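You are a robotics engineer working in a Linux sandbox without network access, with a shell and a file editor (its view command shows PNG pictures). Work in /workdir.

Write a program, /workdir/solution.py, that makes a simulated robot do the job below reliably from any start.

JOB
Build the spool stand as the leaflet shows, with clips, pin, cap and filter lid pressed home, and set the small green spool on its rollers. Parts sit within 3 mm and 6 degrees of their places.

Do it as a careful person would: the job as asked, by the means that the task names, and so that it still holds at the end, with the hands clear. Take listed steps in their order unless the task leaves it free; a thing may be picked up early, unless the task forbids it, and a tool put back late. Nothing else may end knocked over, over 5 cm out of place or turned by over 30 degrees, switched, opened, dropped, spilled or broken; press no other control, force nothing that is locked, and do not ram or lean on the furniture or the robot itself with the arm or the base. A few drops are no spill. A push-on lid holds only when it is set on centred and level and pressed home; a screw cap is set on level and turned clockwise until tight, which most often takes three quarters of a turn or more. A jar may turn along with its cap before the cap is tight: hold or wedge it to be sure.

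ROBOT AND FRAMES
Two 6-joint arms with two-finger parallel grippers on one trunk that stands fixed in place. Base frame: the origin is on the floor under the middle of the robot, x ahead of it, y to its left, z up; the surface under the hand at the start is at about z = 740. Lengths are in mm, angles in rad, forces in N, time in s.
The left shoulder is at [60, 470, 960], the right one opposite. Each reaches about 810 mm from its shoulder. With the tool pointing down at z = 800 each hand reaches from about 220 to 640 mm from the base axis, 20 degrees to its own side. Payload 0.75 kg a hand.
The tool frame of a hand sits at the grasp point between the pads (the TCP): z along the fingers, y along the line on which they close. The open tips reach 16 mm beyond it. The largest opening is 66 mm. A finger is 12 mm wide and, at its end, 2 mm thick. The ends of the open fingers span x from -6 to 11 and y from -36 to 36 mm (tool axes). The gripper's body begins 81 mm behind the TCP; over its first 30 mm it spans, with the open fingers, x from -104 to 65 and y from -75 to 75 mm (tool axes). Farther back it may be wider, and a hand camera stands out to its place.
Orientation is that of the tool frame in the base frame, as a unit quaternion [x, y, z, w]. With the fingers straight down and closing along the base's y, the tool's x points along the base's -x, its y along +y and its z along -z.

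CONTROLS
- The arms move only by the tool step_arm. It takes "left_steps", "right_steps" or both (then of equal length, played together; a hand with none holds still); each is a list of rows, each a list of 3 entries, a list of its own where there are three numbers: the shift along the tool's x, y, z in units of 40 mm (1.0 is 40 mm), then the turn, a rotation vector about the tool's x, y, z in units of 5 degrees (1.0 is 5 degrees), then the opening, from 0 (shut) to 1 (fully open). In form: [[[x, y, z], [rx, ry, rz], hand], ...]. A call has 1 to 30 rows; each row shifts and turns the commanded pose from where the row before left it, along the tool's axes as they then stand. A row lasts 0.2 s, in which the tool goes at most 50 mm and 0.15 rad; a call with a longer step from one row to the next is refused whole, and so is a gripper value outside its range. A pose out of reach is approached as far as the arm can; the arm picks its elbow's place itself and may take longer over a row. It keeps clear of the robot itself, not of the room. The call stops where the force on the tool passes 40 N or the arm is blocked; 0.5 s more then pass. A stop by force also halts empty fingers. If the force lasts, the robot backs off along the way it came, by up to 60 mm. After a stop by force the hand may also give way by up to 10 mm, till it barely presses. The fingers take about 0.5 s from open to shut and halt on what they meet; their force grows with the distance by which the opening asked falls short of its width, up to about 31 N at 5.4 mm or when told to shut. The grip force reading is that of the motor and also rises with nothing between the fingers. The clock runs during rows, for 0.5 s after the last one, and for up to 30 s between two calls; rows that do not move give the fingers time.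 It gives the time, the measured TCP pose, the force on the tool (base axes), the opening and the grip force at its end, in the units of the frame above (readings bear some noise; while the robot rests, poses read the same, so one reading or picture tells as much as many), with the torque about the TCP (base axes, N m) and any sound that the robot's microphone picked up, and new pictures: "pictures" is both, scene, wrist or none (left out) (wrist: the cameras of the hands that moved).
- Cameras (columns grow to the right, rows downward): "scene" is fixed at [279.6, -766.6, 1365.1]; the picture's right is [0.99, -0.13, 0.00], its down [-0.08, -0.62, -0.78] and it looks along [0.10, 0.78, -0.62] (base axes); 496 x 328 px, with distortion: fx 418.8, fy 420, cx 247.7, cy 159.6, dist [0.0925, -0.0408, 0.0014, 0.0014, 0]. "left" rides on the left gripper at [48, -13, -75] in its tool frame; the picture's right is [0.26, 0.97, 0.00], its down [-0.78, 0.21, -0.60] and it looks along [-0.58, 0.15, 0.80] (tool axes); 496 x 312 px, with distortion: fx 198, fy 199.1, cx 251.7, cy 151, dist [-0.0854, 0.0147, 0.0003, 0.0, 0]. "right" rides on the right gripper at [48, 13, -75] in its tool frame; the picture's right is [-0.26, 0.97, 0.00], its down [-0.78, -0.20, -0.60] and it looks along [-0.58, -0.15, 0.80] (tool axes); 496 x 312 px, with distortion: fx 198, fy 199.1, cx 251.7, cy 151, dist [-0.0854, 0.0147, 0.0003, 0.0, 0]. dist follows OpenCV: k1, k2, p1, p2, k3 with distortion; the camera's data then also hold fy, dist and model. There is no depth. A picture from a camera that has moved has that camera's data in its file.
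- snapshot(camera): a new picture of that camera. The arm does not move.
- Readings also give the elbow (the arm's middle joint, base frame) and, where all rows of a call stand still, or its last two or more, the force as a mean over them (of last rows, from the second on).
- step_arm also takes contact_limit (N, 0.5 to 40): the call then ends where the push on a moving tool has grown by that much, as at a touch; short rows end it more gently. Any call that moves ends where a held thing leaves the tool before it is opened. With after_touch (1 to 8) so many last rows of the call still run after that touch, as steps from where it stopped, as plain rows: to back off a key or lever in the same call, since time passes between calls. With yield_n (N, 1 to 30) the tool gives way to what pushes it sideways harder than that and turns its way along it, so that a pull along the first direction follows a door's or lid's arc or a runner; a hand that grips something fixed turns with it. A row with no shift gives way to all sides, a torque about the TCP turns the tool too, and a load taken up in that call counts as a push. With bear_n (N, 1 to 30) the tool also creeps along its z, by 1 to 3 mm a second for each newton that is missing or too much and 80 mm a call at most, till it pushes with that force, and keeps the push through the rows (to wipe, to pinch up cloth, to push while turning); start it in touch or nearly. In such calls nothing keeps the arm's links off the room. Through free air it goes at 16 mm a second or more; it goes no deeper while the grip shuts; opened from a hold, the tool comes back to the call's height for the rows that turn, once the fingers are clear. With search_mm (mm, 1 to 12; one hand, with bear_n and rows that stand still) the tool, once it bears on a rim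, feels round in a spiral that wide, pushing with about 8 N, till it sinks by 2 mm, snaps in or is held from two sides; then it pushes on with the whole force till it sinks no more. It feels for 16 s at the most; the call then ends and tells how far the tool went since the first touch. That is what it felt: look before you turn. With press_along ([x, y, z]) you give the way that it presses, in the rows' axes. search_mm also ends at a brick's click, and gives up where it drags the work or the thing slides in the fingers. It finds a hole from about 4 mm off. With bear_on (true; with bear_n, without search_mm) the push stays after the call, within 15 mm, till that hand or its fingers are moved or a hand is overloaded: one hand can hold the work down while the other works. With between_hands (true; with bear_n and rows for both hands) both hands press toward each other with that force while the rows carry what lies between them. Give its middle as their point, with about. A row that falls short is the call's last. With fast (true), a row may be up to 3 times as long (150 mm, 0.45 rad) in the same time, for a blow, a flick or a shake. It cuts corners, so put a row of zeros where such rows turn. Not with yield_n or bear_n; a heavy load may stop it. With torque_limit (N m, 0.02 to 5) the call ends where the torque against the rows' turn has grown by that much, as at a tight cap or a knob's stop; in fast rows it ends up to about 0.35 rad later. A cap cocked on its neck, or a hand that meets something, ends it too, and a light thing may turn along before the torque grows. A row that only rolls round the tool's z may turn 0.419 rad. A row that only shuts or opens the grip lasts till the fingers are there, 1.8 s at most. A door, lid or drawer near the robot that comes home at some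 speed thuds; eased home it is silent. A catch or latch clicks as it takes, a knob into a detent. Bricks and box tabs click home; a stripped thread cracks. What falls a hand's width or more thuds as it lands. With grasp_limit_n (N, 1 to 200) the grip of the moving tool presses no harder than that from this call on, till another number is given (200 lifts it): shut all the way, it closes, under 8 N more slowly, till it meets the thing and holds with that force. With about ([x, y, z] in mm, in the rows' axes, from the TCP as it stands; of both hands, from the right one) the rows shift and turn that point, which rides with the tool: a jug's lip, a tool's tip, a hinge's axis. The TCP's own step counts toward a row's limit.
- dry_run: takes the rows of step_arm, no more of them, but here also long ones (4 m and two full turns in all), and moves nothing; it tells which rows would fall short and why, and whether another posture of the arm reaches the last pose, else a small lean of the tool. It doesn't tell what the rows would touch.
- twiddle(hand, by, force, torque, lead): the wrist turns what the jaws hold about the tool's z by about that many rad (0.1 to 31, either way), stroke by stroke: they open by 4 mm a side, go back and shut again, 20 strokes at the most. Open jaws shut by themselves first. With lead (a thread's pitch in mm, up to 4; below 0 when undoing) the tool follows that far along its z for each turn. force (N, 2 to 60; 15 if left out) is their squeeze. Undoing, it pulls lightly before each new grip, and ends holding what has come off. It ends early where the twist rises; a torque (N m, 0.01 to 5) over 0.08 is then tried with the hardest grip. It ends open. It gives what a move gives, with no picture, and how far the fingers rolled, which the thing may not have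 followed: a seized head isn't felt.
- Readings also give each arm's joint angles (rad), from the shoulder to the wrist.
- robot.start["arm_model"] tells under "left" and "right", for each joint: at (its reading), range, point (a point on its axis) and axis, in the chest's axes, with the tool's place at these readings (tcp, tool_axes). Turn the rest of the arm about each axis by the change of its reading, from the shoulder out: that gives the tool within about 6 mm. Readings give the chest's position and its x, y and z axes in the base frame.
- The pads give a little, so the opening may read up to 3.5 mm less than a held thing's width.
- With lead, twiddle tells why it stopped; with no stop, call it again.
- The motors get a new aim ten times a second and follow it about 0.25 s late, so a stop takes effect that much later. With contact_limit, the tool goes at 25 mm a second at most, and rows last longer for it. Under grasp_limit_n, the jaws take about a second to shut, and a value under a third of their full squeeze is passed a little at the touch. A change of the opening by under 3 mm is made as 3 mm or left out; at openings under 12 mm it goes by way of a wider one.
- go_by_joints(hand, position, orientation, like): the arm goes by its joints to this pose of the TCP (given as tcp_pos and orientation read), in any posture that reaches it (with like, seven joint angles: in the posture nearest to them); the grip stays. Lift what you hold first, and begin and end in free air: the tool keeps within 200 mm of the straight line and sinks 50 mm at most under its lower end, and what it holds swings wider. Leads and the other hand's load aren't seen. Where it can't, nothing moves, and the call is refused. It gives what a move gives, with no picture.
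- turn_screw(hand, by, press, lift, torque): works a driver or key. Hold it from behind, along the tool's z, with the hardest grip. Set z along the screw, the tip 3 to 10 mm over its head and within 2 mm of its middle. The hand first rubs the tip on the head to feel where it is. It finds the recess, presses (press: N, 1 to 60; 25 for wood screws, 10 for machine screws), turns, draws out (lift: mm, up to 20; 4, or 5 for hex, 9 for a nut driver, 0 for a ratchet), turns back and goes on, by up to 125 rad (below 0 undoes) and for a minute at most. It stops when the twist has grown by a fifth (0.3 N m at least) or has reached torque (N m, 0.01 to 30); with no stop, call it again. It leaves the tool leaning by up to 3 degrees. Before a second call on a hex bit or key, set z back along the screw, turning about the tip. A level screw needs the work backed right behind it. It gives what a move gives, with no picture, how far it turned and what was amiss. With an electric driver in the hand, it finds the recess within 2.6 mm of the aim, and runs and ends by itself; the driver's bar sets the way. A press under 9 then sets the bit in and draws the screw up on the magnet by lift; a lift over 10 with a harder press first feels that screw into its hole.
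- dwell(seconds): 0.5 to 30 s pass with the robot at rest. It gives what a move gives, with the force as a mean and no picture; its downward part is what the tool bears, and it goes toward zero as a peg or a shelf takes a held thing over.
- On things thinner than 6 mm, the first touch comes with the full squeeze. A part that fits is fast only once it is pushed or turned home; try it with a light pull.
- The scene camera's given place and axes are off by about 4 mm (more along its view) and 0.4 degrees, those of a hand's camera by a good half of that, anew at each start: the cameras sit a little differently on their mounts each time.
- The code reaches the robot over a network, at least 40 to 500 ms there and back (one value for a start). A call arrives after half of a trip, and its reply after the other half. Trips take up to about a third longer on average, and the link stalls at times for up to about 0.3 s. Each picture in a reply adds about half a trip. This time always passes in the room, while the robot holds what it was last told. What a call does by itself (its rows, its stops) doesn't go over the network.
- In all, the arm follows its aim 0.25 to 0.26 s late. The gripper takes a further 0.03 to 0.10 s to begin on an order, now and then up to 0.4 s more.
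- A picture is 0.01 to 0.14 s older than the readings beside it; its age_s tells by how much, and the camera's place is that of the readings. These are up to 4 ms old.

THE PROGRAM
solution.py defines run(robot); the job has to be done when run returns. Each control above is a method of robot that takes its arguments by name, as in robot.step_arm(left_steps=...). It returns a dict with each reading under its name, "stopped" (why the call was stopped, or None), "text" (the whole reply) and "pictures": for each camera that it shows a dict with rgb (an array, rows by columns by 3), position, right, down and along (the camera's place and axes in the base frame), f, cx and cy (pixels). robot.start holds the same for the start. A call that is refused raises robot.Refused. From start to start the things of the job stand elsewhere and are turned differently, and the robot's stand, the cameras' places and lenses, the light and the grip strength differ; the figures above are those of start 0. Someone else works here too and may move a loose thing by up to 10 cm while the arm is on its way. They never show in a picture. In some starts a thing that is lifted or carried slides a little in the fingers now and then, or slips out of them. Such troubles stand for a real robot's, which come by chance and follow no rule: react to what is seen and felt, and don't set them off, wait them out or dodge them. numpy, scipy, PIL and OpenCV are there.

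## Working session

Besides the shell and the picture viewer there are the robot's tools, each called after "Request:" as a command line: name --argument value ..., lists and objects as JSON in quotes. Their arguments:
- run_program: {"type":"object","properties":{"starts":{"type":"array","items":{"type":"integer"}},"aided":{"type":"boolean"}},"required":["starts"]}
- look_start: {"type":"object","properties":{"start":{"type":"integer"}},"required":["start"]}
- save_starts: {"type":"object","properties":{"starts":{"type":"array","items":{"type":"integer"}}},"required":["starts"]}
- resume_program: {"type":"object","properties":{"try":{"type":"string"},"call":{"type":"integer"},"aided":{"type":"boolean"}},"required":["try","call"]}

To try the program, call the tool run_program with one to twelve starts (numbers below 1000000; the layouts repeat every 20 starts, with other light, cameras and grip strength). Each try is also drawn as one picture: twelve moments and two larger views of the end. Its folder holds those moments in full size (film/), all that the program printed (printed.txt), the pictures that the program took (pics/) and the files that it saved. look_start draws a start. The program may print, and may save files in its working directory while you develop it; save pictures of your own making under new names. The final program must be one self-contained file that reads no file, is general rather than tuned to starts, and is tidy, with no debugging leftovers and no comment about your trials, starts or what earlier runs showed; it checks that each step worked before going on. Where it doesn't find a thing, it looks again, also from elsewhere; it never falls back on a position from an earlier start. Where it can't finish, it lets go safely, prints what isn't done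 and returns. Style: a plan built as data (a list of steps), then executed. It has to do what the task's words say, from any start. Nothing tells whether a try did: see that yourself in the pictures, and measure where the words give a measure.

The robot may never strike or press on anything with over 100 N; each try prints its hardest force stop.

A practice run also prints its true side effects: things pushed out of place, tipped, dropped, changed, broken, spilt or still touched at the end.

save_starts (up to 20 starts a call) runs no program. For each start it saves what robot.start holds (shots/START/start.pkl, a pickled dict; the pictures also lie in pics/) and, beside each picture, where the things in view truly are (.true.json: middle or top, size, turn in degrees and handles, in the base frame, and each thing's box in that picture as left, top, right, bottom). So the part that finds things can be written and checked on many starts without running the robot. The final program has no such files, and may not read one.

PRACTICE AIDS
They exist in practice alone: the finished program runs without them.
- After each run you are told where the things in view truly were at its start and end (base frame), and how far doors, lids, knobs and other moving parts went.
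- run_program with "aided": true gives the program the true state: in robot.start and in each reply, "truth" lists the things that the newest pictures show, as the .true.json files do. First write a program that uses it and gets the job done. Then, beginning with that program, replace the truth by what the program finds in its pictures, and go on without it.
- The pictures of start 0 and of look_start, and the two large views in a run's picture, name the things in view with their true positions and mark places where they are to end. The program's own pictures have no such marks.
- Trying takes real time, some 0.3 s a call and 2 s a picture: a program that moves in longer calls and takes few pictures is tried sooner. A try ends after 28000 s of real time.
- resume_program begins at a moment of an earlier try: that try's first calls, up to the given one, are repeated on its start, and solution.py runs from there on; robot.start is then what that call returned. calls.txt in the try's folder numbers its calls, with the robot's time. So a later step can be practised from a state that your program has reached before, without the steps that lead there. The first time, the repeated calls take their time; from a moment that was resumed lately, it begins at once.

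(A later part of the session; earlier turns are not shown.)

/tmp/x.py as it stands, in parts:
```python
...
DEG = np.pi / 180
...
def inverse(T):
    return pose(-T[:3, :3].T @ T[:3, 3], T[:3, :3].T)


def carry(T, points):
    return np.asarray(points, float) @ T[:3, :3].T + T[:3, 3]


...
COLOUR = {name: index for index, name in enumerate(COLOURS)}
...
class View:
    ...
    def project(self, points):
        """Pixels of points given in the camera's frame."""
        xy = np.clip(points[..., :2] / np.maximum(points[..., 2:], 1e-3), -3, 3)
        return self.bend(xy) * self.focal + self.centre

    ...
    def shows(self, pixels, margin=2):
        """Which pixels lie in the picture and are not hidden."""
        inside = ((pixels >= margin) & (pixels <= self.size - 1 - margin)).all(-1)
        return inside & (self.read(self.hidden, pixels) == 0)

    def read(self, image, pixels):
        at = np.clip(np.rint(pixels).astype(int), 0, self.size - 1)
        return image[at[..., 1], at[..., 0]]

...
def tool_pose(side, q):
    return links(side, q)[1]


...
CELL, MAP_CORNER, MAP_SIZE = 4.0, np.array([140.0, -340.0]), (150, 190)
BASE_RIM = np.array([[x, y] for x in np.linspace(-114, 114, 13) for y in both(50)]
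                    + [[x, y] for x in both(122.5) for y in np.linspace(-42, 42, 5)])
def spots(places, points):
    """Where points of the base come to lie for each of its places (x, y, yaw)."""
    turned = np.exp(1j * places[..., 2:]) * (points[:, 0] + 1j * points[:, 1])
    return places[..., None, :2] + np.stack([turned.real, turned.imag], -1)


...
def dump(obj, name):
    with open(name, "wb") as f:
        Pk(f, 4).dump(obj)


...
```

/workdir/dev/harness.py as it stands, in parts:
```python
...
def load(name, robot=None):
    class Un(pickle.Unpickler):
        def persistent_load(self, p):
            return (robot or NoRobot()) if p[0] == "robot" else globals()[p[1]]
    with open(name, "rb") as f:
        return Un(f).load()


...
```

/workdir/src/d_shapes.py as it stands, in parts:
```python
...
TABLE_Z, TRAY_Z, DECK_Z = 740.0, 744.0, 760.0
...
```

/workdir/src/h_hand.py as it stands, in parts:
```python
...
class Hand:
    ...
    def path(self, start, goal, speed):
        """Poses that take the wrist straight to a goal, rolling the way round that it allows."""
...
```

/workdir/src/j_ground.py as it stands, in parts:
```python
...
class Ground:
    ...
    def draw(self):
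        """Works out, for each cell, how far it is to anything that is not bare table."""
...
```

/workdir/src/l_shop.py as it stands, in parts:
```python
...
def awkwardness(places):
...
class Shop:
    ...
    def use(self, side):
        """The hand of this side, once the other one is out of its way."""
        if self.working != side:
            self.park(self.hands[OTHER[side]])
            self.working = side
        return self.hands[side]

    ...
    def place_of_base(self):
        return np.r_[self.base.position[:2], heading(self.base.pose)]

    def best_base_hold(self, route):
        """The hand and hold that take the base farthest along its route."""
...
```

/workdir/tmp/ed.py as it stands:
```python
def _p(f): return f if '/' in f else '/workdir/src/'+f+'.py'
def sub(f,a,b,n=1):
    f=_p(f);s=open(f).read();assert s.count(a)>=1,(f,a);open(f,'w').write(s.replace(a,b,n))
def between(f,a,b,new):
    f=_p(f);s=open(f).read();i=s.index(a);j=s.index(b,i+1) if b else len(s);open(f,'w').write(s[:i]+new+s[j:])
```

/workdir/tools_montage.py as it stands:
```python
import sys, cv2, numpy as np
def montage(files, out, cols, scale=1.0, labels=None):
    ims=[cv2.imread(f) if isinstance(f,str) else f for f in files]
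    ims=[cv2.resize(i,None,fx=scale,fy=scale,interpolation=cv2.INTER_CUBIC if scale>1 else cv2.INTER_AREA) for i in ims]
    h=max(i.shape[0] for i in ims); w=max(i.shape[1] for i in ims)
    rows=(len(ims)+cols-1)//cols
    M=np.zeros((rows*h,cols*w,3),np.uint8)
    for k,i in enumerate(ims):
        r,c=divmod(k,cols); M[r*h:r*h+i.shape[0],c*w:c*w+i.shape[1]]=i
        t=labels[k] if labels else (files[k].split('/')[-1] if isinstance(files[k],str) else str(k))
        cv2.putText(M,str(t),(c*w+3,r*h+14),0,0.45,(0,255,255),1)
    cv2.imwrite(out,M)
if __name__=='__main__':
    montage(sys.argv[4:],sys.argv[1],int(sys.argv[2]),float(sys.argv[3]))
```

```bash
cd /workdir && python3 -c "
import pickle,numpy as np
L=pickle.load(open('tmp/layouts.pkl','rb'))
for k in sorted(L):
    d=L[k]
    f=lambda n:'%5.0f %5.0f %5.0f'%(*d[n]['centre'][:2],d[n]['yaw']) if n in d else '   -   '
    print('%2d'%k,f('spool stand base'),'|',f('spool stand parts tray'),'|',f('spool stand fittings tray'),'|',f('spool stand leaflet'))
"; sed -n 80,200p dev/harness.py; cat src/z_main.py | tail -32; ls runs/069_start520 | head -40; cat dev_vis.py | head -60
```

```text
 0   432    56    91 |   460   349   -84 |   459  -261   -75 |    -   
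 1   476   100   -74 |    -    |    -    |    -   
 2   427    53   108 |    -    |    -    |    -   
 3   486    37    67 |    -    |    -    |    -   
 4   482    -9   106 |    -    |    -    |    -   
 5   409   137   -95 |    -    |    -    |    -   
 6   450    57    21 |   488   347   -88 |   482  -216   -96 |   765    35   -89
 7   428    -7   112 |    -    |    -    |    -   
 8   447    13   153 |    -    |    -    |    -   
 9   422    25    23 |   399   319   -88 |   397  -247   -92 |    -   
10   416    19    26 |   427   307   -95 |   417  -305   -77 |   710   -40   -87
11   473    44   -91 |    -    |    -    |    -   
12   341   -16   -98 |   418   323  -103 |   408  -323  -105 |    -   
13   405    -4  -166 |    -    |    -    |    -   
14   344    90    96 |   416   399   -89 |   410  -236   -87 |   704   216   -76
15   466    52   -74 |    -    |    -    |    -   
16   484    33    47 |    -    |    -    |    -   
17   396    18  -140 |   415   319   -80 |   412  -333  -102 |    -   
18   429    -9   -52 |   452   292   -85 |   482  -301   -88 |    -   
19   333    90    81 |    -    |    -    |    -   
        good = (np.abs(e.misses(v, T)[0]) < 1) & (e.strength > 0.1) if e.strength is not None else np.ones(len(px), bool)
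        for p, g in zip(px, good):
            cv2.circle(im, tuple(int(a) for a in np.rint(((p + 0.5) * scale - 0.5) * 8)), 6, (0, 255, 0) if g else (0, 0, 255), -1, cv2.LINE_AA, 3)
    return im[::-1, ::-1].copy()


def overlay(sight, hand, scale=2, bodies=None):
    out = []
    sight.mask_fingers(hand)
    for b in (sight.bodies if bodies is None else bodies):
        placed = sight.placed(hand, b)
        if carry(placed[0][1], b.shape.middle)[2] > 10:
            e = visible_edges(hand.view, placed, 0)
            if len(e.points) > 1:
                e.search(hand.view, placed[0][1], 2)
                out.append((b, e))
    return draw(hand, out, scale)


def shot(shop, hand, tag, state=False):
    if hand.view is None:
        return
    name = "v%04d_%s" % (hand.robot.calls, tag)
    cv2.imwrite(name + ".jpg", overlay(shop.sight, hand), [cv2.IMWRITE_JPEG_QUALITY, 88])
    if state:
        shots, shop.ground.shots = shop.ground.shots, []
        dump(shop, name + ".pkl")
        shop.ground.shots = shots


def fmt(g):
    return "[%.1f %.1f %.1f | %.1f %.1f %.1f]" % (*g[:3], *(np.asarray(g[3:]) / DEG))


def raw(hand, tag):
    cv2.imwrite("r%04d_%s.png" % (hand.robot.calls, tag), hand.reply["pictures"][hand.side]["rgb"][::-1, ::-1, 2::-1])


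def resume(robot, path):
    robot = Tap(robot, int(''.join(c for c in os.path.basename(path) if c.isdigit())[:4]))
    return robot, load('/workdir/runs/' + path, robot)


def notes(hand):
    return ' / '.join(l for l in hand.reply['text'].split('\n') if not l.startswith(('left_', 'right_', 'chest', 'time_s')) and 'joints allow' not in l and 'picture' not in l and 'stops so far' not in l)


LOG = []
_send = Hand.send


def _logged_send(self, commands, look=False, **options):
    ok = _send(self, commands, look, **options)
    r = self.reply
    LOG.append(dict(call=self.robot.calls, side=self.side, command=self.command, reading=self.reading, force=self.force, pose=self.pose,
                    torque=np.array(r[self.side + "_torque"]), notes=notes(self), options=options, t=r["time_s"], ok=ok, last=commands[-1]))
    return ok


Hand.send = _logged_send


def save_log():
    pickle.dump(LOG, open('log.pkl', 'wb'))
    pickle.dump([TAPS[0]._robot.start] + REPLIES, open('replies.pkl', 'wb'))


def log(*a):
    print('%3d' % (TAPS[0].calls if TAPS else 0), *a)


def finish(shop):
    save_log()
    for side in ('right', 'left'):
        pass
    print('.' + '\n' * 2500)
                raise
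            near = fitting.body.position[:2]
            shop.review(fitting.hand, near)


def due(shop, undone):
    """The steps for the leaflet's next kind of part, the seat farthest from the shoulder first."""
    return sorted((step for step in undone if step.part is undone[0].part),
                  key=lambda step: -np.linalg.norm(carry(shop.base.pose, step.place) - shoulder(step.part.side)))


def run(robot):
    robot = Tap(robot)  # dev
    shop, undone = Shop(robot), list(PLAN)
    try:
        for side in ("right", "left"):
            shop.look_around(side, SURVEY)
        log(' '.join('%s%s' % (b.kind, b.position[:2]) for b in shop.sight.bodies))  # dev
        shop.position_base()
        while undone:
            dump(shop, 'ck%03d.pkl' % robot.calls)  # dev
            steps = due(shop, undone)
            carry_out(shop, steps[0], len(steps))
            undone.remove(steps[0])
    except (Trouble, robot.Refused) as trouble:
        print(f"Giving up: {trouble}. Not done: {', '.join(step.name for step in undone)}.")
    else:
        print("The spool stand is built and the spool is on its rollers.")
    for hand in shop.hands.values():
        with suppress(robot.Refused):
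            shop.park(hand)
    finish(shop)  # dev
calls.txt
ck031.pkl
ck050.pkl
ck070.pkl
ck089.pkl
ck105.pkl
ck126.pkl
ck173.pkl
ck191.pkl
ck208.pkl
ck225.pkl
ck240.pkl
ck256.pkl
ck285.pkl
ck300.pkl
ck329.pkl
film
film.png
log.pkl
pics
printed.txt
replies.pkl
solution.py
v0006_stock.jpg
v0007_stock.jpg
v0008_stock.jpg
v0009_stock.jpg
v0010_stock.jpg
v0011_stock.jpg
v0013_stock.jpg
v0014_stock.jpg
v0015_stock.jpg
v0016_stock.jpg
v0017_stock.jpg
v0018_stock.jpg
v0031_stock.jpg
v0032_cheek_hover.jpg
v0032_cheek_hover.pkl
v0033_cheek_around.jpg
v0033_cheek_around.pkl
import glob,pickle,sys,time,json
for f in sorted(glob.glob('/workdir/src/[a-y]*.py'))+['/workdir/dev/harness.py']: exec(compile(open(f).read(),f,'exec'))
from tools_montage import montage
np.set_printoptions(suppress=True,precision=2,linewidth=170)
NAMES={'spool stand base':'base','side cheek':'cheek','spool roller':'roller','filter pot':'pot','filter wad':'wad','guide pulley':'pulley','small green spool':'spool','axle clip':'clip','filter lid':'lid','pulley pin':'holder','pin cap':'cap'}
def start_truth(i):
    T={}
    for c in ['scene','left','right']:
        for t in json.load(open(f'/workdir/shots/{i%20}/pics/000_{c}.true.json'))['things']:
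            if t['name'] in NAMES: T[(t['name'],tuple(t['centre']))]=(NAMES[t['name']],flat(*t['centre'][:2],{"base":760,"roller":758,"spool":814}.get(NAMES[t['name']],744),t['yaw']*DEG))
    return list(T.values())
def error_of(b,truth):
    c=[T for k,T in truth if k==b.kind]
    if not c: return np.full(4,np.nan)
    T=min(c,key=lambda T:np.linalg.norm(T[:3,3]-b.position))
    return np.r_[b.position-T[:3,3],wrap(heading(b.pose)-heading(T),SYMMETRY.get(b.kind,1e-3)*DEG)/DEG]
```

```bash
cd /workdir && cat > tmp/maps.py <<'EOF'
exec(open('dev_vis.py').read())
import matplotlib; matplotlib.use('Agg')
import matplotlib.pyplot as plt
ds=sorted(glob.glob('runs/069_start*/'))
fig,ax=plt.subplots(2,6,figsize=(18,9))
for d,a in zip(ds,ax.ravel()):
    shop=load(sorted(glob.glob(d+'ck*.pkl'))[0])
    r=shop.ground.room
    a.imshow(np.clip(r,-2,30).T,origin='lower',extent=[140,140+600,-340,-340+760])
    p=spots(shop.place_of_base(),BASE_RIM);a.plot(*p.T,'r.',ms=2)
    a.set_title(d[-4:-1]+' awk %.0f'%awkwardness(shop.place_of_base()[None])[0])
plt.tight_layout();plt.savefig('tmp/maps.png',dpi=70)
EOF
python3 tmp/maps.py
```

```text
Traceback (most recent call last):
  File "/workdir/tmp/maps.py", line 2, in <module>
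    import matplotlib; matplotlib.use('Agg')
    ^^^^^^^^^^^^^^^^^
ModuleNotFoundError: No module named 'matplotlib'
```

```bash
cd /workdir && cat > tmp/maps.py <<'EOF'
exec(open('dev_vis.py').read())
ds=sorted(glob.glob('runs/069_start*/'))
ims=[]
for d in ds:
    shop=load(sorted(glob.glob(d+'ck*.pkl'))[0])
    r=shop.ground.room
    im=cv2.cvtColor(np.uint8(np.clip(r,0,25)*8+(r>0)*55),cv2.COLOR_GRAY2BGR)
    im=cv2.resize(im,None,fx=2,fy=2,interpolation=cv2.INTER_NEAREST)
    for x in range(200,740,100): cv2.line(im,(0,int((x-140)/2)),(379,int((x-140)/2)),(255,0,0),1)
    for y in range(-300,420,100): cv2.line(im,(int((y+340)/2),0),(int((y+340)/2),299),(255,0,0),1)
    for p in spots(shop.place_of_base(),BASE_RIM): cv2.circle(im,(int((p[1]+340)/2),int((p[0]-140)/2)),1,(0,0,255),-1)
    im=im[::-1,::-1].copy()
    cv2.putText(im,d[-4:-1]+' awk %.0f'%awkwardness(shop.place_of_base()[None])[0],(5,15),0,0.5,(0,255,0),1)
    ims.append(im)
cv2.imwrite('tmp/maps.png',np.vstack([np.hstack(ims[k:k+4]) for k in (0,4,8)]))
EOF
python3 tmp/maps.py
```

```text
(no output)
```

View /workdir/tmp/maps.png

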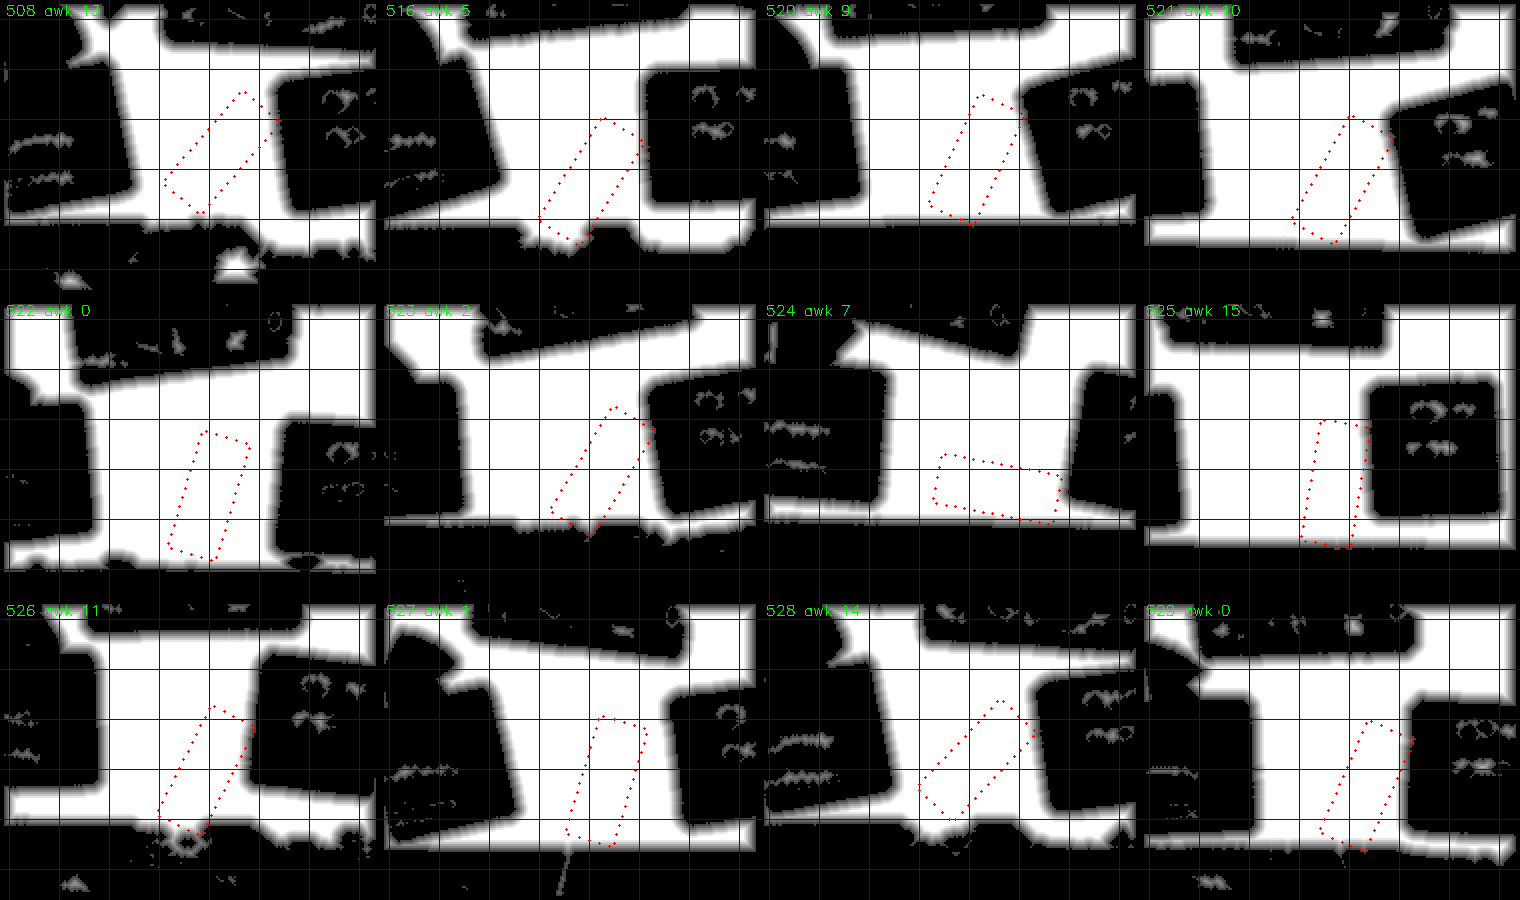

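```bash
cd /workdir && ls runs/069_start516/pics | head -30; cat tools_montage.py; cat > tmp/m2.py <<'EOF'
import cv2,glob,numpy as np,sys
fs=sorted(glob.glob(sys.argv[1]+'/pics/*.png'))
fs=[f for f in fs if 'scene' not in f][:12]
ims=[]
for f in fs:
    im=cv2.imread(f)[::-1,::-1].copy();cv2.putText(im,f.split('/')[-1],(5,15),0,0.5,(0,255,0),1);ims.append(im)
cv2.imwrite('tmp/m2.png',np.vstack([np.hstack(ims[k:k+3]) for k in range(0,12,3)]))
EOF
python3 tmp/m2.py runs/069_start516
```

```text
000_left.json
000_left.png
000_right.json
000_right.png
000_scene.json
000_scene.png
007_right.json
007_right.png
008_right.json
008_right.png
010_right.json
010_right.png
011_right.json
011_right.png
013_right.json
013_right.png
014_right.json
014_right.png
017_left.json
017_left.png
019_left.json
019_left.png
020_left.json
020_left.png
022_left.json
022_left.png
023_left.json
023_left.png
025_left.json
025_left.png
import sys, cv2, numpy as np
def montage(files, out, cols, scale=1.0, labels=None):
    ims=[cv2.imread(f) if isinstance(f,str) else f for f in files]
    ims=[cv2.resize(i,None,fx=scale,fy=scale,interpolation=cv2.INTER_CUBIC if scale>1 else cv2.INTER_AREA) for i in ims]
    h=max(i.shape[0] for i in ims); w=max(i.shape[1] for i in ims)
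    rows=(len(ims)+cols-1)//cols
    M=np.zeros((rows*h,cols*w,3),np.uint8)
    for k,i in enumerate(ims):
        r,c=divmod(k,cols); M[r*h:r*h+i.shape[0],c*w:c*w+i.shape[1]]=i
        t=labels[k] if labels else (files[k].split('/')[-1] if isinstance(files[k],str) else str(k))
        cv2.putText(M,str(t),(c*w+3,r*h+14),0,0.45,(0,255,255),1)
    cv2.imwrite(out,M)
if __name__=='__main__':
    montage(sys.argv[4:],sys.argv[1],int(sys.argv[2]),float(sys.argv[3]))
```

View /workdir/tmp/m2.png

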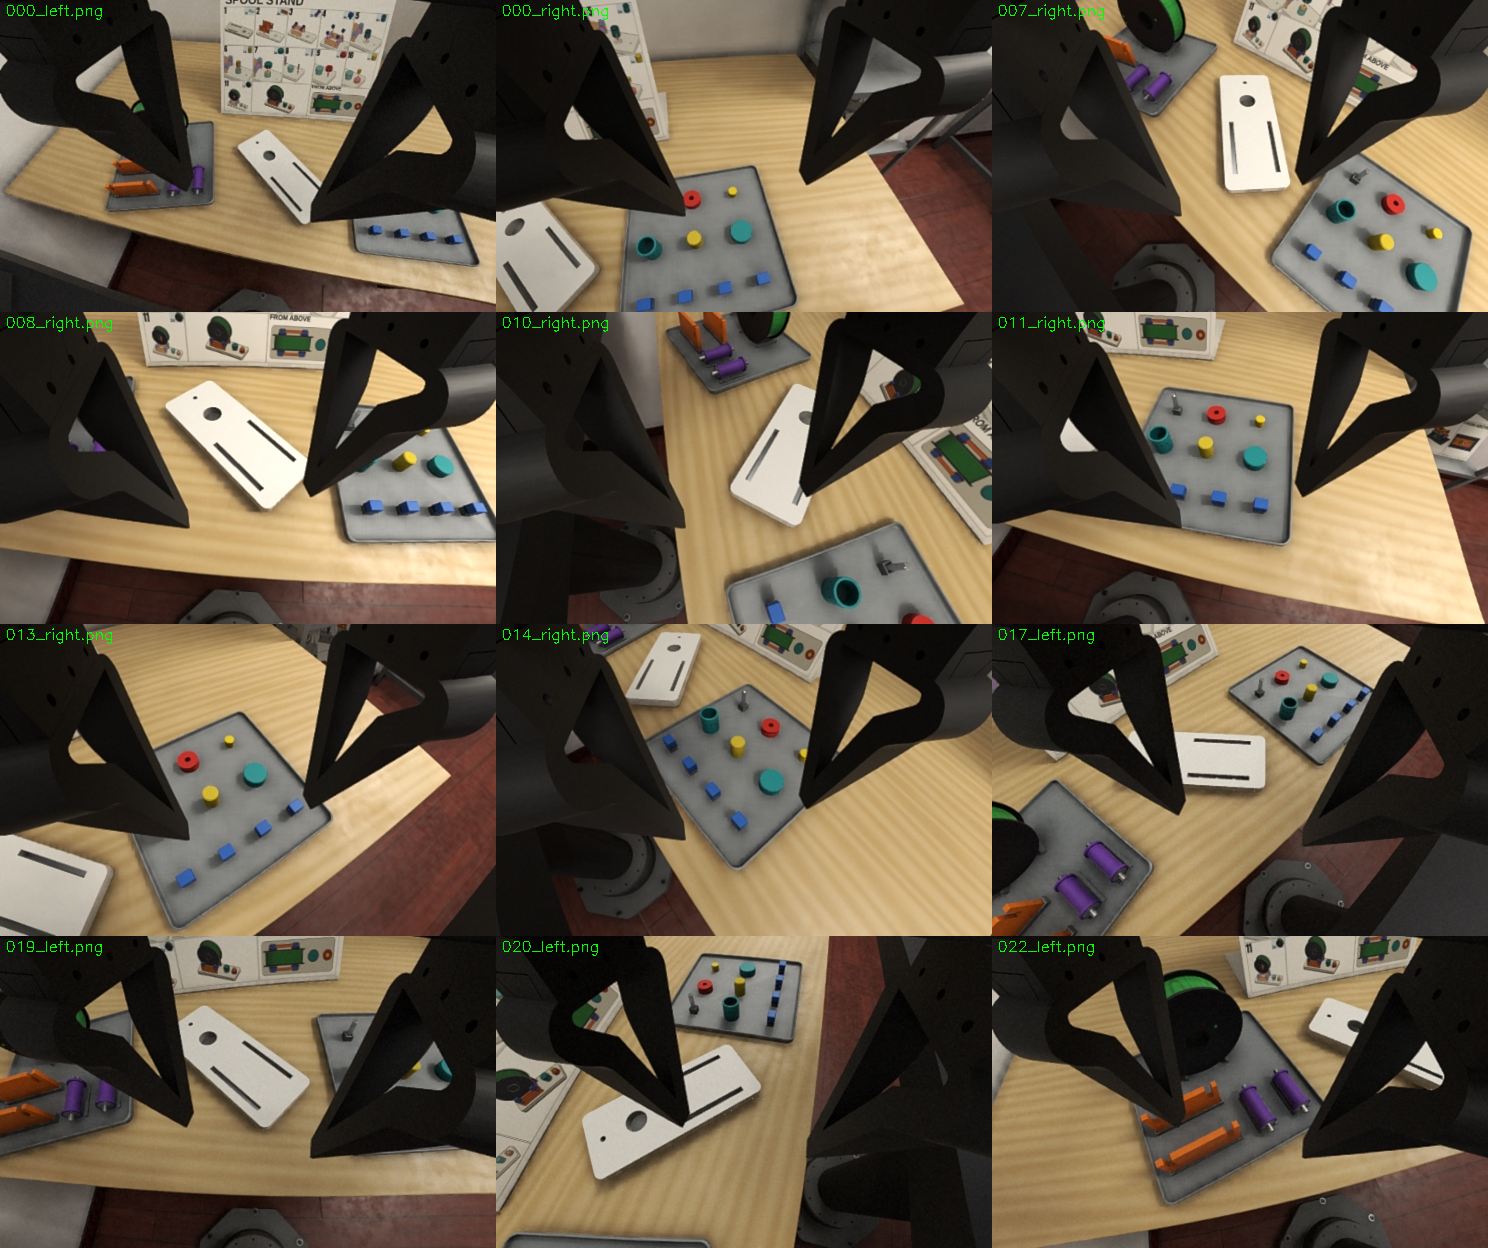

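```bash
cd /workdir && cat > tmp/votes.py <<'EOF'
exec(open('dev_vis.py').read())
def votes(g):
    cells = np.c_[np.indices(MAP_SIZE).reshape(2, -1).T * CELL + MAP_CORNER, np.full(np.prod(MAP_SIZE), TABLE_Z)]
    out=[]
    for hand, joints, view, hidden, base in g.shots:
        seen = carry(inverse(tool_pose(hand.side, joints + hand.offsets.value) @ hand.camera.value), cells)
        pixels = view.project(seen)
        near = (seen[:, 2] > 20) & (np.linalg.norm(seen, axis=1) < 480)
        ok=near & view.shows(pixels)&(view.read(hidden,pixels)==0)
        out.append((ok.reshape(MAP_SIZE),(ok&(view.read(view.labels, pixels) == COLOUR["wood"])).reshape(MAP_SIZE),view.read(view.light,pixels).reshape(*MAP_SIZE,3)))
    return out
if __name__=='__main__':
    shop=load(sorted(glob.glob(sys.argv[1]+'/ck*.pkl'))[0])
    ims=[]
    for ok,w,c in votes(shop.ground):
        im=np.uint8(np.clip(c,0,1)**(1/2.2)*255)[...,::-1]*ok[...,None]
        im=im.copy();im[w&(np.indices(MAP_SIZE).sum(0)%2==0)]=(0,255,0)
        ims.append(cv2.resize(im[::-1,::-1],None,fx=1.6,fy=1.6,interpolation=cv2.INTER_NEAREST))
    montage(ims,'tmp/votes.png',5)
EOF
python3 tmp/votes.py runs/069_start516
```

```text
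(no output)
```

View /workdir/tmp/votes.png

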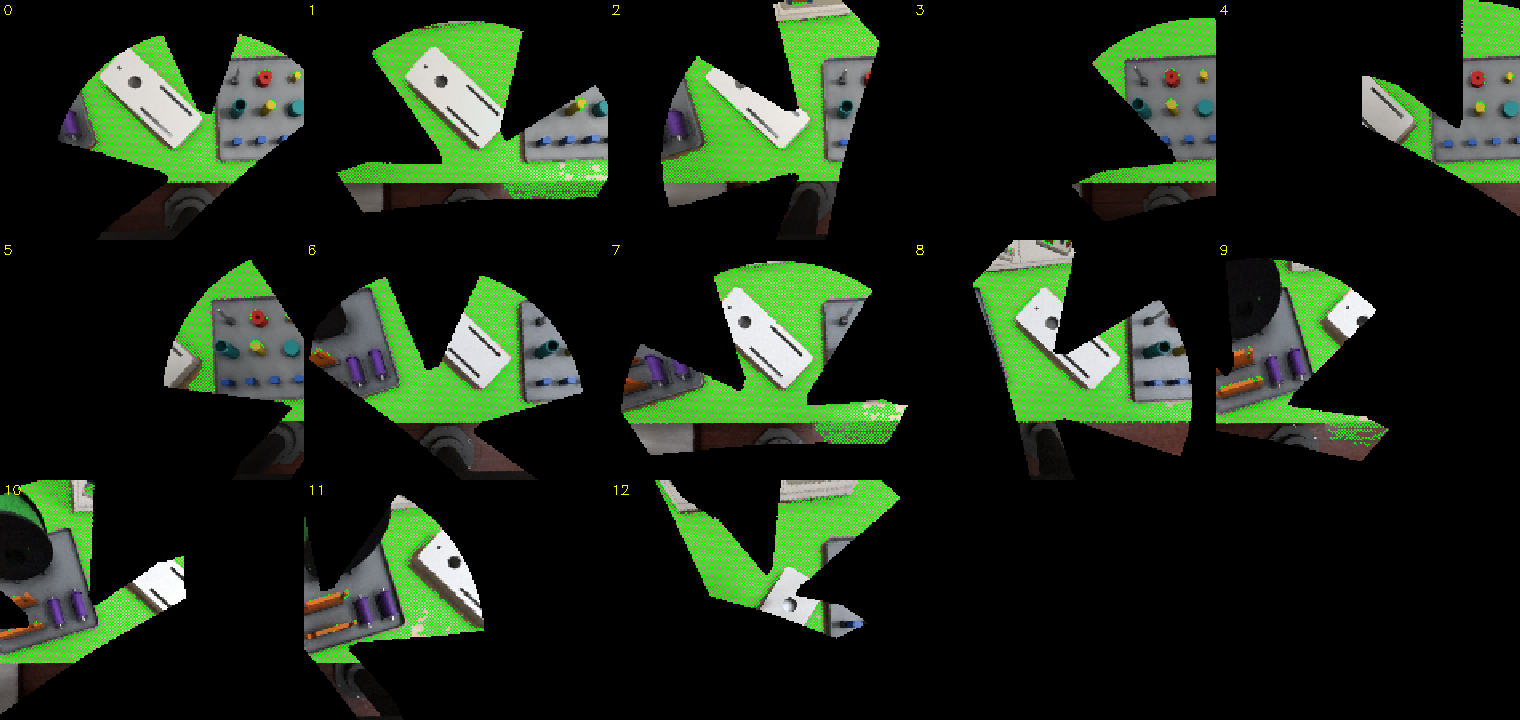

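```bash
cd /workdir && cat > tmp/edge.py <<'EOF'
__name__='x'
exec(open('tmp/votes.py').read())
for d in sorted(glob.glob('runs/06[3689]_start*/'),key=lambda d:int(d[-4:-1])%20):
    ck=sorted(glob.glob(d+'ck*.pkl'))
    if not ck: continue
    shop=load(ck[0]);V=votes(shop.ground)[:12]
    shown=sum(v[0].sum(1) for v in V);wood=sum(v[1].sum(1) for v in V)
    share=wood/np.maximum(shown,30)
    jump=share[4:]-share[:-4];k=jump[:48].argmax()
    j2=jump[:48].copy();j2[max(0,k-4):k+5]=0
    edge=140+4*(k+2)
    low=spots(shop.place_of_base(),BASE_RIM)[:,0].min()
    print(d[5:-1],int(d[-4:-1])%20,'edge',edge,'jump %.2f next %.2f out %.2f in %.2f'%(jump[k],j2.max(),share[k],share[k+4]),'overhang %.0f'%(edge-low),'awk %.0f'%awkwardness(shop.place_of_base()[None])[0])
EOF
python3 tmp/edge.py
```

```text
069_start520 0 edge 284 jump 1.00 next 0.00 out 0.00 in 1.00 overhang -8 awk 9
063_start480 0 edge 288 jump 0.95 next 0.04 out 0.05 in 1.00 overhang 9 awk 6
063_start481 1 edge 236 jump 0.91 next 0.00 out 0.00 in 0.91 overhang -14 awk 7
069_start521 1 edge 240 jump 0.97 next 0.00 out 0.03 in 1.00 overhang -13 awk 10
063_start482 2 edge 192 jump 1.00 next 0.01 out 0.00 in 1.00 overhang -14 awk 0
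069_start522 2 edge 192 jump 1.00 next 0.02 out 0.00 in 1.00 overhang -27 awk 0
063_start483 3 edge 284 jump 0.99 next 0.01 out 0.01 in 1.00 overhang -15 awk 10
069_start523 3 edge 288 jump 0.94 next 0.06 out 0.06 in 1.00 overhang 17 awk 2
069_start524 4 edge 288 jump 0.95 next 0.00 out 0.05 in 1.00 overhang -3 awk 7
066_start484 4 edge 284 jump 0.89 next 0.08 out 0.07 in 0.95 overhang -11 awk 7
069_start525 5 edge 240 jump 1.00 next 0.05 out 0.00 in 1.00 overhang -4 awk 15
066_start485 5 edge 244 jump 1.00 next 0.02 out 0.00 in 1.00 overhang -1 awk 13
066_start486 6 edge 284 jump 1.00 next 0.00 out 0.00 in 1.00 overhang -17 awk 18
069_start526 6 edge 284 jump 0.85 next 0.05 out 0.15 in 1.00 overhang 14 awk 11
066_start487 7 edge 236 jump 1.00 next 0.01 out 0.00 in 1.00 overhang -20 awk 2
069_start527 7 edge 236 jump 1.00 next 0.01 out 0.00 in 1.00 overhang -11 awk 1
068_start508 8 edge 288 jump 0.86 next 0.10 out 0.14 in 1.00 overhang -14 awk 10
066_start488 8 edge 296 jump 0.87 next 0.13 out 0.13 in 1.00 overhang 4 awk 6
069_start508 8 edge 288 jump 0.86 next 0.12 out 0.14 in 1.00 overhang -27 awk 13
069_start528 8 edge 296 jump 0.86 next 0.14 out 0.14 in 1.00 overhang -5 awk 14
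068_start509 9 edge 236 jump 1.00 next 0.00 out 0.00 in 1.00 overhang -21 awk 1
066_start489 9 edge 244 jump 0.97 next 0.07 out 0.03 in 1.00 overhang -7 awk 0
069_start529 9 edge 240 jump 0.92 next 0.10 out 0.08 in 1.00 overhang 1 awk 0
068_start510 10 edge 232 jump 1.00 next 0.01 out 0.00 in 1.00 overhang -29 awk 2
066_start490 10 edge 232 jump 1.00 next 0.00 out 0.00 in 1.00 overhang -20 awk 0
066_start491 11 edge 284 jump 0.99 next 0.07 out 0.01 in 1.00 overhang -7 awk 16
068_start511 11 edge 280 jump 1.00 next 0.00 out 0.00 in 1.00 overhang -21 awk 20
063_start472 12 edge 236 jump 1.00 next 0.00 out 0.00 in 1.00 overhang -17 awk 2
066_start492 12 edge 236 jump 1.00 next 0.02 out 0.00 in 1.00 overhang -20 awk 4
068_start512 12 edge 232 jump 1.00 next 0.00 out 0.00 in 1.00 overhang -22 awk 1
063_start473 13 edge 232 jump 0.99 next 0.00 out 0.01 in 1.00 overhang -28 awk 6
068_start513 13 edge 232 jump 0.91 next 0.06 out 0.09 in 1.00 overhang -18 awk 1
066_start493 13 edge 232 jump 1.00 next 0.01 out 0.00 in 1.00 overhang -20 awk 0
063_start474 14 edge 236 jump 1.00 next 0.00 out 0.00 in 1.00 overhang -19 awk 5
066_start494 14 edge 236 jump 1.00 next 0.01 out 0.00 in 1.00 overhang -9 awk 6
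068_start514 14 edge 236 jump 0.99 next 0.05 out 0.01 in 1.00 overhang -14 awk 4
063_start475 15 edge 296 jump 0.93 next 0.08 out 0.07 in 1.00 overhang 5 awk 8
068_start515 15 edge 296 jump 0.98 next 0.02 out 0.02 in 1.00 overhang -13 awk 11
066_start495 15 edge 292 jump 0.88 next 0.09 out 0.10 in 0.99 overhang 12 awk 4
063_start476 16 edge 280 jump 0.94 next 0.04 out 0.06 in 1.00 overhang -19 awk 12
069_start516 16 edge 280 jump 0.83 next 0.11 out 0.16 in 0.99 overhang 28 awk 5
068_start516 16 edge 280 jump 0.82 next 0.11 out 0.16 in 0.99 overhang 40 awk 4
063_start477 17 edge 236 jump 1.00 next 0.00 out 0.00 in 1.00 overhang -10 awk 1
068_start517 17 edge 232 jump 0.98 next 0.08 out 0.02 in 1.00 overhang -10 awk 0
063_start478 18 edge 284 jump 0.99 next 0.02 out 0.01 in 1.00 overhang -16 awk 9
068_start518 18 edge 280 jump 0.96 next 0.02 out 0.04 in 1.00 overhang -11 awk 7
063_start479 19 edge 244 jump 1.00 next 0.00 out 0.00 in 1.00 overhang -1 awk 4
068_start519 19 edge 240 jump 0.97 next 0.00 out 0.02 in 0.99 overhang -2 awk 3
```

```bash
cd /workdir && cat > tmp/e1.py <<'EOF'
exec(open('/workdir/tmp/ed.py').read())
between('j_ground','    def draw(self):','    def room_at','''    def draw(self):
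        """Works out, for each cell, how far it is to anything that is not bare table."""
        cells = np.c_[np.indices(MAP_SIZE).reshape(2, -1).T * CELL + MAP_CORNER, np.full(np.prod(MAP_SIZE), TABLE_Z)]
        shown, wooden, covered = votes = np.zeros((3, len(cells)))
        for hand, joints, view, hidden, base in self.shots:
            seen = carry(inverse(tool_pose(hand.side, joints + hand.offsets.value) @ hand.camera.value), cells)
            pixels = view.project(seen)
            near = (seen[:, 2] > 20) & (np.linalg.norm(seen, axis=1) < 480)
            visible = near & view.shows(pixels) & (view.read(hidden, pixels) == 0)
            shown += visible
            wooden += visible & (view.read(view.labels, pixels) == COLOUR["wood"])
            if base is not None:
                covered += (np.abs(carry(inverse(base), cells)[:, :2]) < (126, 54)).all(1)
        shown, wooden, covered = votes.reshape(3, *MAP_SIZE)
        wooden[:self.front_edge(shown, wooden)] = 0
        bare = ndimage.binary_closing(wooden + covered > 0, iterations=2)
        self.room = CELL * (ndimage.distance_transform_edt(bare) - 0.5)

    @staticmethod
    def front_edge(shown, wooden):
        """The row of cells at which the table begins; before it, only sheen on the floor looks like its wood."""
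        share = (wooden.sum(1) / np.maximum(shown.sum(1), 30))[:MAP_SIZE[0] // 3]
        rise = share[3:] - share[:-3]
        return rise.argmax() + 1 if rise.max() > 0.5 else 0

''')
EOF
python3 tmp/e1.py; grep -n "dev$" src/j_ground.py; sed -i 's/shop=load(sorted(glob.glob(d+.ck\*.pkl.))\[0\])/&;shop.ground.shots=shop.ground.shots[:12];shop.ground.draw()/' tmp/maps.py; python3 tmp/maps.py
```

```text
(no output)
```

View /workdir/tmp/maps.png

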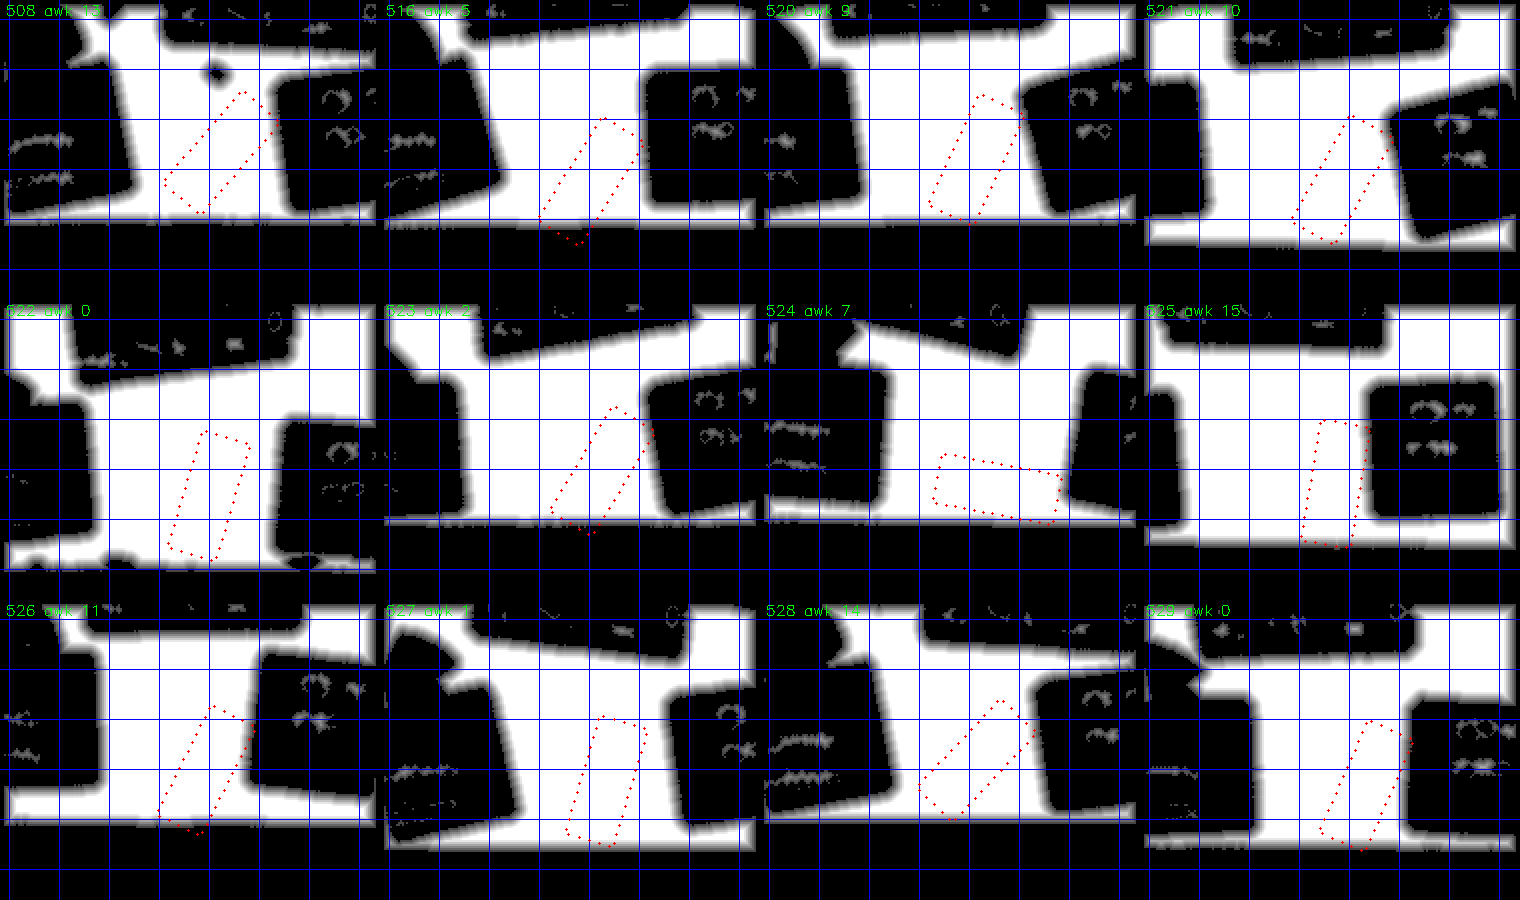

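```bash
cd /workdir && cat > tmp/synth.py <<'EOF'
exec(open('dev_vis.py').read())
def log(*a): pass
shop=load('runs/069_start520/'+sorted(os.path.basename(f) for f in glob.glob('runs/069_start520/ck*.pkl'))[0])
cells=np.indices(MAP_SIZE).reshape(2,-1).T*CELL+MAP_CORNER
def inside(p,c,hx,hy):
    d=p-c[:2];u=d[:,0]*np.cos(c[2])+d[:,1]*np.sin(c[2]);v=-d[:,0]*np.sin(c[2])+d[:,1]*np.cos(c[2])
    return (np.abs(u)<hx)&(np.abs(v)<hy)
def layout(seed):
    r=np.random.default_rng(seed)
    while True:
        edge=r.choice([190,240,290],p=[.1,.45,.45]);y0=r.uniform(-15,135)
        P=np.array([edge+r.uniform(150,200),y0+r.uniform(280,345),(-90+r.uniform(-17,17))*DEG])
        F=np.array([edge+r.uniform(150,200),y0-r.uniform(265,335),(-90+r.uniform(-17,17))*DEG])
        L=np.array([edge+r.uniform(360,440)+100,y0+r.uniform(-100,150),r.uniform(-14,14)*DEG])
        B=np.array([edge+r.uniform(90,240),y0+r.uniform(-15,15),r.uniform(-np.pi,np.pi)])
        rim=spots(B,BASE_RIM)
        if inside(rim,P,133,133).any() or inside(rim,F,133,133).any() or inside(rim,L,108,223).any() or rim[:,0].min()<edge+8: continue
        bare=(cells[:,0]>edge)&~inside(cells,P,127,127)&~inside(cells,F,127,127)&~inside(cells,L,102,217)
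        return edge,P,F,L,B,bare.reshape(MAP_SIZE)
def slide(seed):
    edge,P,F,L,B,bare=layout(seed)
    shop.ground.room=CELL*(ndimage.distance_transform_edt(bare)-0.5)
    place=B.copy();worthwhile=4;n=0
    for _ in range(8):
        route=shop.ground.route(place,awkwardness)
        now,then=awkwardness(route[[0,-1]])
        count,side,grip,opening=shop.best_base_hold(route)
        if now<then+worthwhile or count<2: break
        place=route[count-1];worthwhile+=2;n+=1
    return edge,P,F,B,place,now,then,n,count
if __name__=='__main__':
    out=[]
    for seed in range(int(sys.argv[1]),int(sys.argv[2])):
        o=slide(seed);out.append((seed,*o))
        edge,P,F,B,place,now,then,n,count=o
        if now>17: print(seed,edge,'P',P*(1,1,1/DEG),'F',F*(1,1,1/DEG),'B',B*(1,1,1/DEG),'->',place*(1,1,1/DEG),'awk %.0f best %.0f drags %d count %d'%(now,then,n,count),flush=True)
    pickle.dump(out,open('tmp/synth_%s.pkl'%sys.argv[1],'wb'))
    print(np.percentile([o[6] for o in out],[25,50,75,90,97,100]))
EOF
export OMP_NUM_THREADS=1 OPENBLAS_NUM_THREADS=1; (timeout 560 python3 tmp/synth.py 0 70 > tmp/s0.txt 2>&1 &  timeout 560 python3 tmp/synth.py 100 170 > tmp/s1.txt 2>&1; wait); cat tmp/s0.txt tmp/s1.txt
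```

```text
5 290 P [459.62 423.68 -83.99] F [ 443.04 -192.26  -97.77] B [510.51 103.45 142.36] -> [430.51  -0.55  -7.64] awk 23 best 23 drags 1 count 3
8 240 P [405.94 464.35 -77.42] F [ 409.55 -162.56  -94.33] B [ 368.57  123.63 -110.21] -> [376.57  27.63  -5.21] awk 18 best 18 drags 1 count 3
9 290 P [455.78 428.54 -96.83] F [ 477.04 -181.89  -80.39] B [516.92 108.94  19.62] -> [428.92  20.94  -0.38] awk 31 best 31 drags 1 count 3
13 290 P [ 480.55  410.29 -104.38] F [ 487.32 -194.67 -106.91] B [502.05 100.77 -22.22] -> [430.05  20.77 -17.22] awk 23 best 23 drags 1 count 3
15 290 P [457.22 390.29 -87.57] F [ 447.31 -207.94  -95.26] B [506.57 109.03 158.98] -> [434.57  13.03 -21.02] awk 21 best 21 drags 1 count 3
21 290 P [475.49 361.67 -85.56] F [ 489.04 -218.76 -103.18] B [ 480.81   90.66 -104.59] -> [432.81   2.66 -19.59] awk 18 best 18 drags 1 count 3
23 290 P [446.43 368.61 -84.79] F [ 482.67 -197.91  -99.59] B [432.37  68.13 -16.32] -> [432.37   4.13 -11.32] awk 22 best 22 drags 1 count 3
28 290 P [ 478.29  399.83 -105.29] F [ 456.47 -208.59  -74.67] B [ 502.71  127.24 -153.82] -> [430.71  39.24 -18.82] awk 28 best 28 drags 1 count 3
41 290 P [446.3  433.94 -78.13] F [ 457.49 -200.61  -86.52] B [509.16  95.32 -25.46] -> [421.16  -8.68  -0.46] awk 22 best 22 drags 1 count 3
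47 290 P [463.26 384.79 -74.13] F [ 456.04 -180.97  -77.84] B [498.95  99.67 115.83] -> [418.95  19.67   0.83] awk 28 best 28 drags 1 count 3
50 290 P [467.4  453.32 -98.95] F [ 472.35 -159.5   -88.11] B [ 439.6   104.9  -134.94] -> [423.6   32.9    0.06] awk 33 best 33 drags 1 count 3
52 290 P [465.98 351.55 -88.29] F [ 488.42 -221.73 -106.46] B [ 451.07   59.65 -151.63] -> [435.07   3.65 -21.63] awk 18 best 18 drags 1 count 3
55 290 P [450.92 410.55 -90.25] F [ 477.66 -198.7   -74.8 ] B [470.29 101.87 -57.6 ] -> [422.29  13.87  -2.6 ] awk 26 best 26 drags 1 count 3
59 290 P [ 445.85  413.44 -100.67] F [ 448.01 -156.5   -73.93] B [485.96  97.19   2.2 ] -> [421.96  41.19   7.2 ] awk 38 best 38 drags 1 count 3
63 290 P [ 449.83  446.68 -100.19] F [ 448.62 -156.89  -97.21] B [453.19 124.28 -45.08] -> [429.19  44.28 -10.08] awk 33 best 33 drags 1 count 3
65 240 P [421.46 424.92 -76.12] F [ 408.18 -190.33  -73.04] B [ 395.78  121.58 -169.87] -> [ 379.78    9.58 -349.87] awk 20 best 20 drags 1 count 3
66 290 P [443.65 409.5  -90.93] F [ 482.45 -183.28  -92.12] B [459.46  78.06  83.4 ] -> [427.46  14.06  -6.6 ] awk 26 best 26 drags 1 count 3
68 240 P [423.68 432.95 -73.82] F [ 424.64 -161.87  -89.11] B [442.36 125.63  15.91] -> [378.36  29.63   0.91] awk 22 best 22 drags 1 count 3
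[ 2.21  8.47 17.37 25.85 32.78 38.15]
105 290 P [444.84 446.65 -93.52] F [ 450.3  -193.12  -88.62] B [490.05 124.69 -84.68] -> [418.05 -11.31   0.32] awk 21 best 21 drags 1 count 3
107 290 P [ 454.    432.06 -103.58] F [ 486.01 -153.66  -75.49] B [ 513.02  143.08 -140.71] -> [417.02  47.08  -0.71] awk 35 best 35 drags 1 count 3
108 290 P [445.9  382.63 -98.84] F [ 443.79 -218.51  -76.61] B [ 463.22   77.14 -135.98] -> [431.22  29.14 -20.98] awk 24 best 24 drags 1 count 3
109 240 P [427.5  412.77 -86.63] F [ 399.73 -164.39  -89.87] B [ 408.06  116.18 -105.32] -> [376.06  28.18  -0.32] awk 20 best 20 drags 1 count 3
110 290 P [475.63 374.51 -98.85] F [ 483.82 -207.95  -83.11] B [419.71  48.8   49.16] -> [419.71 -15.2   -0.84] awk 20 best 20 drags 1 count 3
112 290 P [479.66 428.85 -82.69] F [ 466.82 -182.53  -94.27] B [440.12 137.81 -56.54] -> [432.12  41.81 -21.54] awk 27 best 27 drags 1 count 3
114 290 P [447.29 411.54 -78.71] F [ 441.6  -192.86  -87.61] B [469.17  99.94 -87.64] -> [429.17   3.94  -2.64] awk 25 best 25 drags 1 count 3
118 290 P [453.88 419.64 -88.97] F [ 441.83 -186.45  -75.44] B [500.39 131.01 -26.41] -> [420.39  19.01   3.59] awk 30 best 30 drags 1 count 3
119 290 P [480.95 384.15 -81.27] F [ 441.19 -209.62 -106.43] B [512.14  85.75  61.61] -> [432.14   5.75 -23.39] awk 17 best 17 drags 1 count 3
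124 290 P [488.46 431.5  -84.71] F [ 486.94 -174.62  -86.99] B [403.91 117.56 -87.44] -> [427.91  21.56  -2.44] awk 30 best 30 drags 1 count 3
138 290 P [468.02 443.81 -77.64] F [ 469.61 -207.66 -101.26] B [419.59  93.78 -57.3 ] -> [435.59  13.78 -22.3 ] awk 20 best 20 drags 1 count 3
140 290 P [475.35 372.71 -86.42] F [ 467.94 -219.61  -99.55] B [486.41  64.15 -31.95] -> [430.41 -15.85 -11.95] awk 17 best 17 drags 1 count 3
141 290 P [440.09 426.38 -88.65] F [ 470.02 -157.29  -97.  ] B [440.53 122.06 113.44] -> [432.53  58.06 -16.56] awk 35 best 35 drags 1 count 3
143 240 P [415.28 454.05 -82.94] F [ 434.1  -160.56 -103.04] B [447.9  125.96  88.56] -> [383.9   53.96 -16.44] awk 22 best 22 drags 1 count 3
146 290 P [461.25 343.92 -76.25] F [ 447.94 -231.01  -82.39] B [430.02  29.98 -14.58] -> [430.02  13.98 -24.58] awk 19 best 19 drags 1 count 3
153 290 P [445.55 402.29 -94.01] F [ 487.5  -225.38  -87.24] B [415.03  54.   122.29] -> [431.03   6.   -22.71] awk 17 best 17 drags 1 count 3
154 290 P [450.22 376.87 -76.15] F [ 443.95 -217.89  -77.23] B [527.1   94.56 -19.21] -> [423.1   22.56 -24.21] awk 20 best 20 drags 1 count 3
155 240 P [408.09 431.42 -98.59] F [ 426.23 -170.18  -77.58] B [ 446.63   97.03 -118.21] -> [382.63  17.03  11.79] awk 23 best 23 drags 1 count 3
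157 290 P [ 482.91  460.04 -106.5 ] F [ 486.19 -141.95  -89.84] B [432.89 135.2  171.11] -> [424.89  47.2    1.11] awk 38 best 38 drags 1 count 3
[ 3.24  9.5  17.17 24.   34.24 38.14]
```

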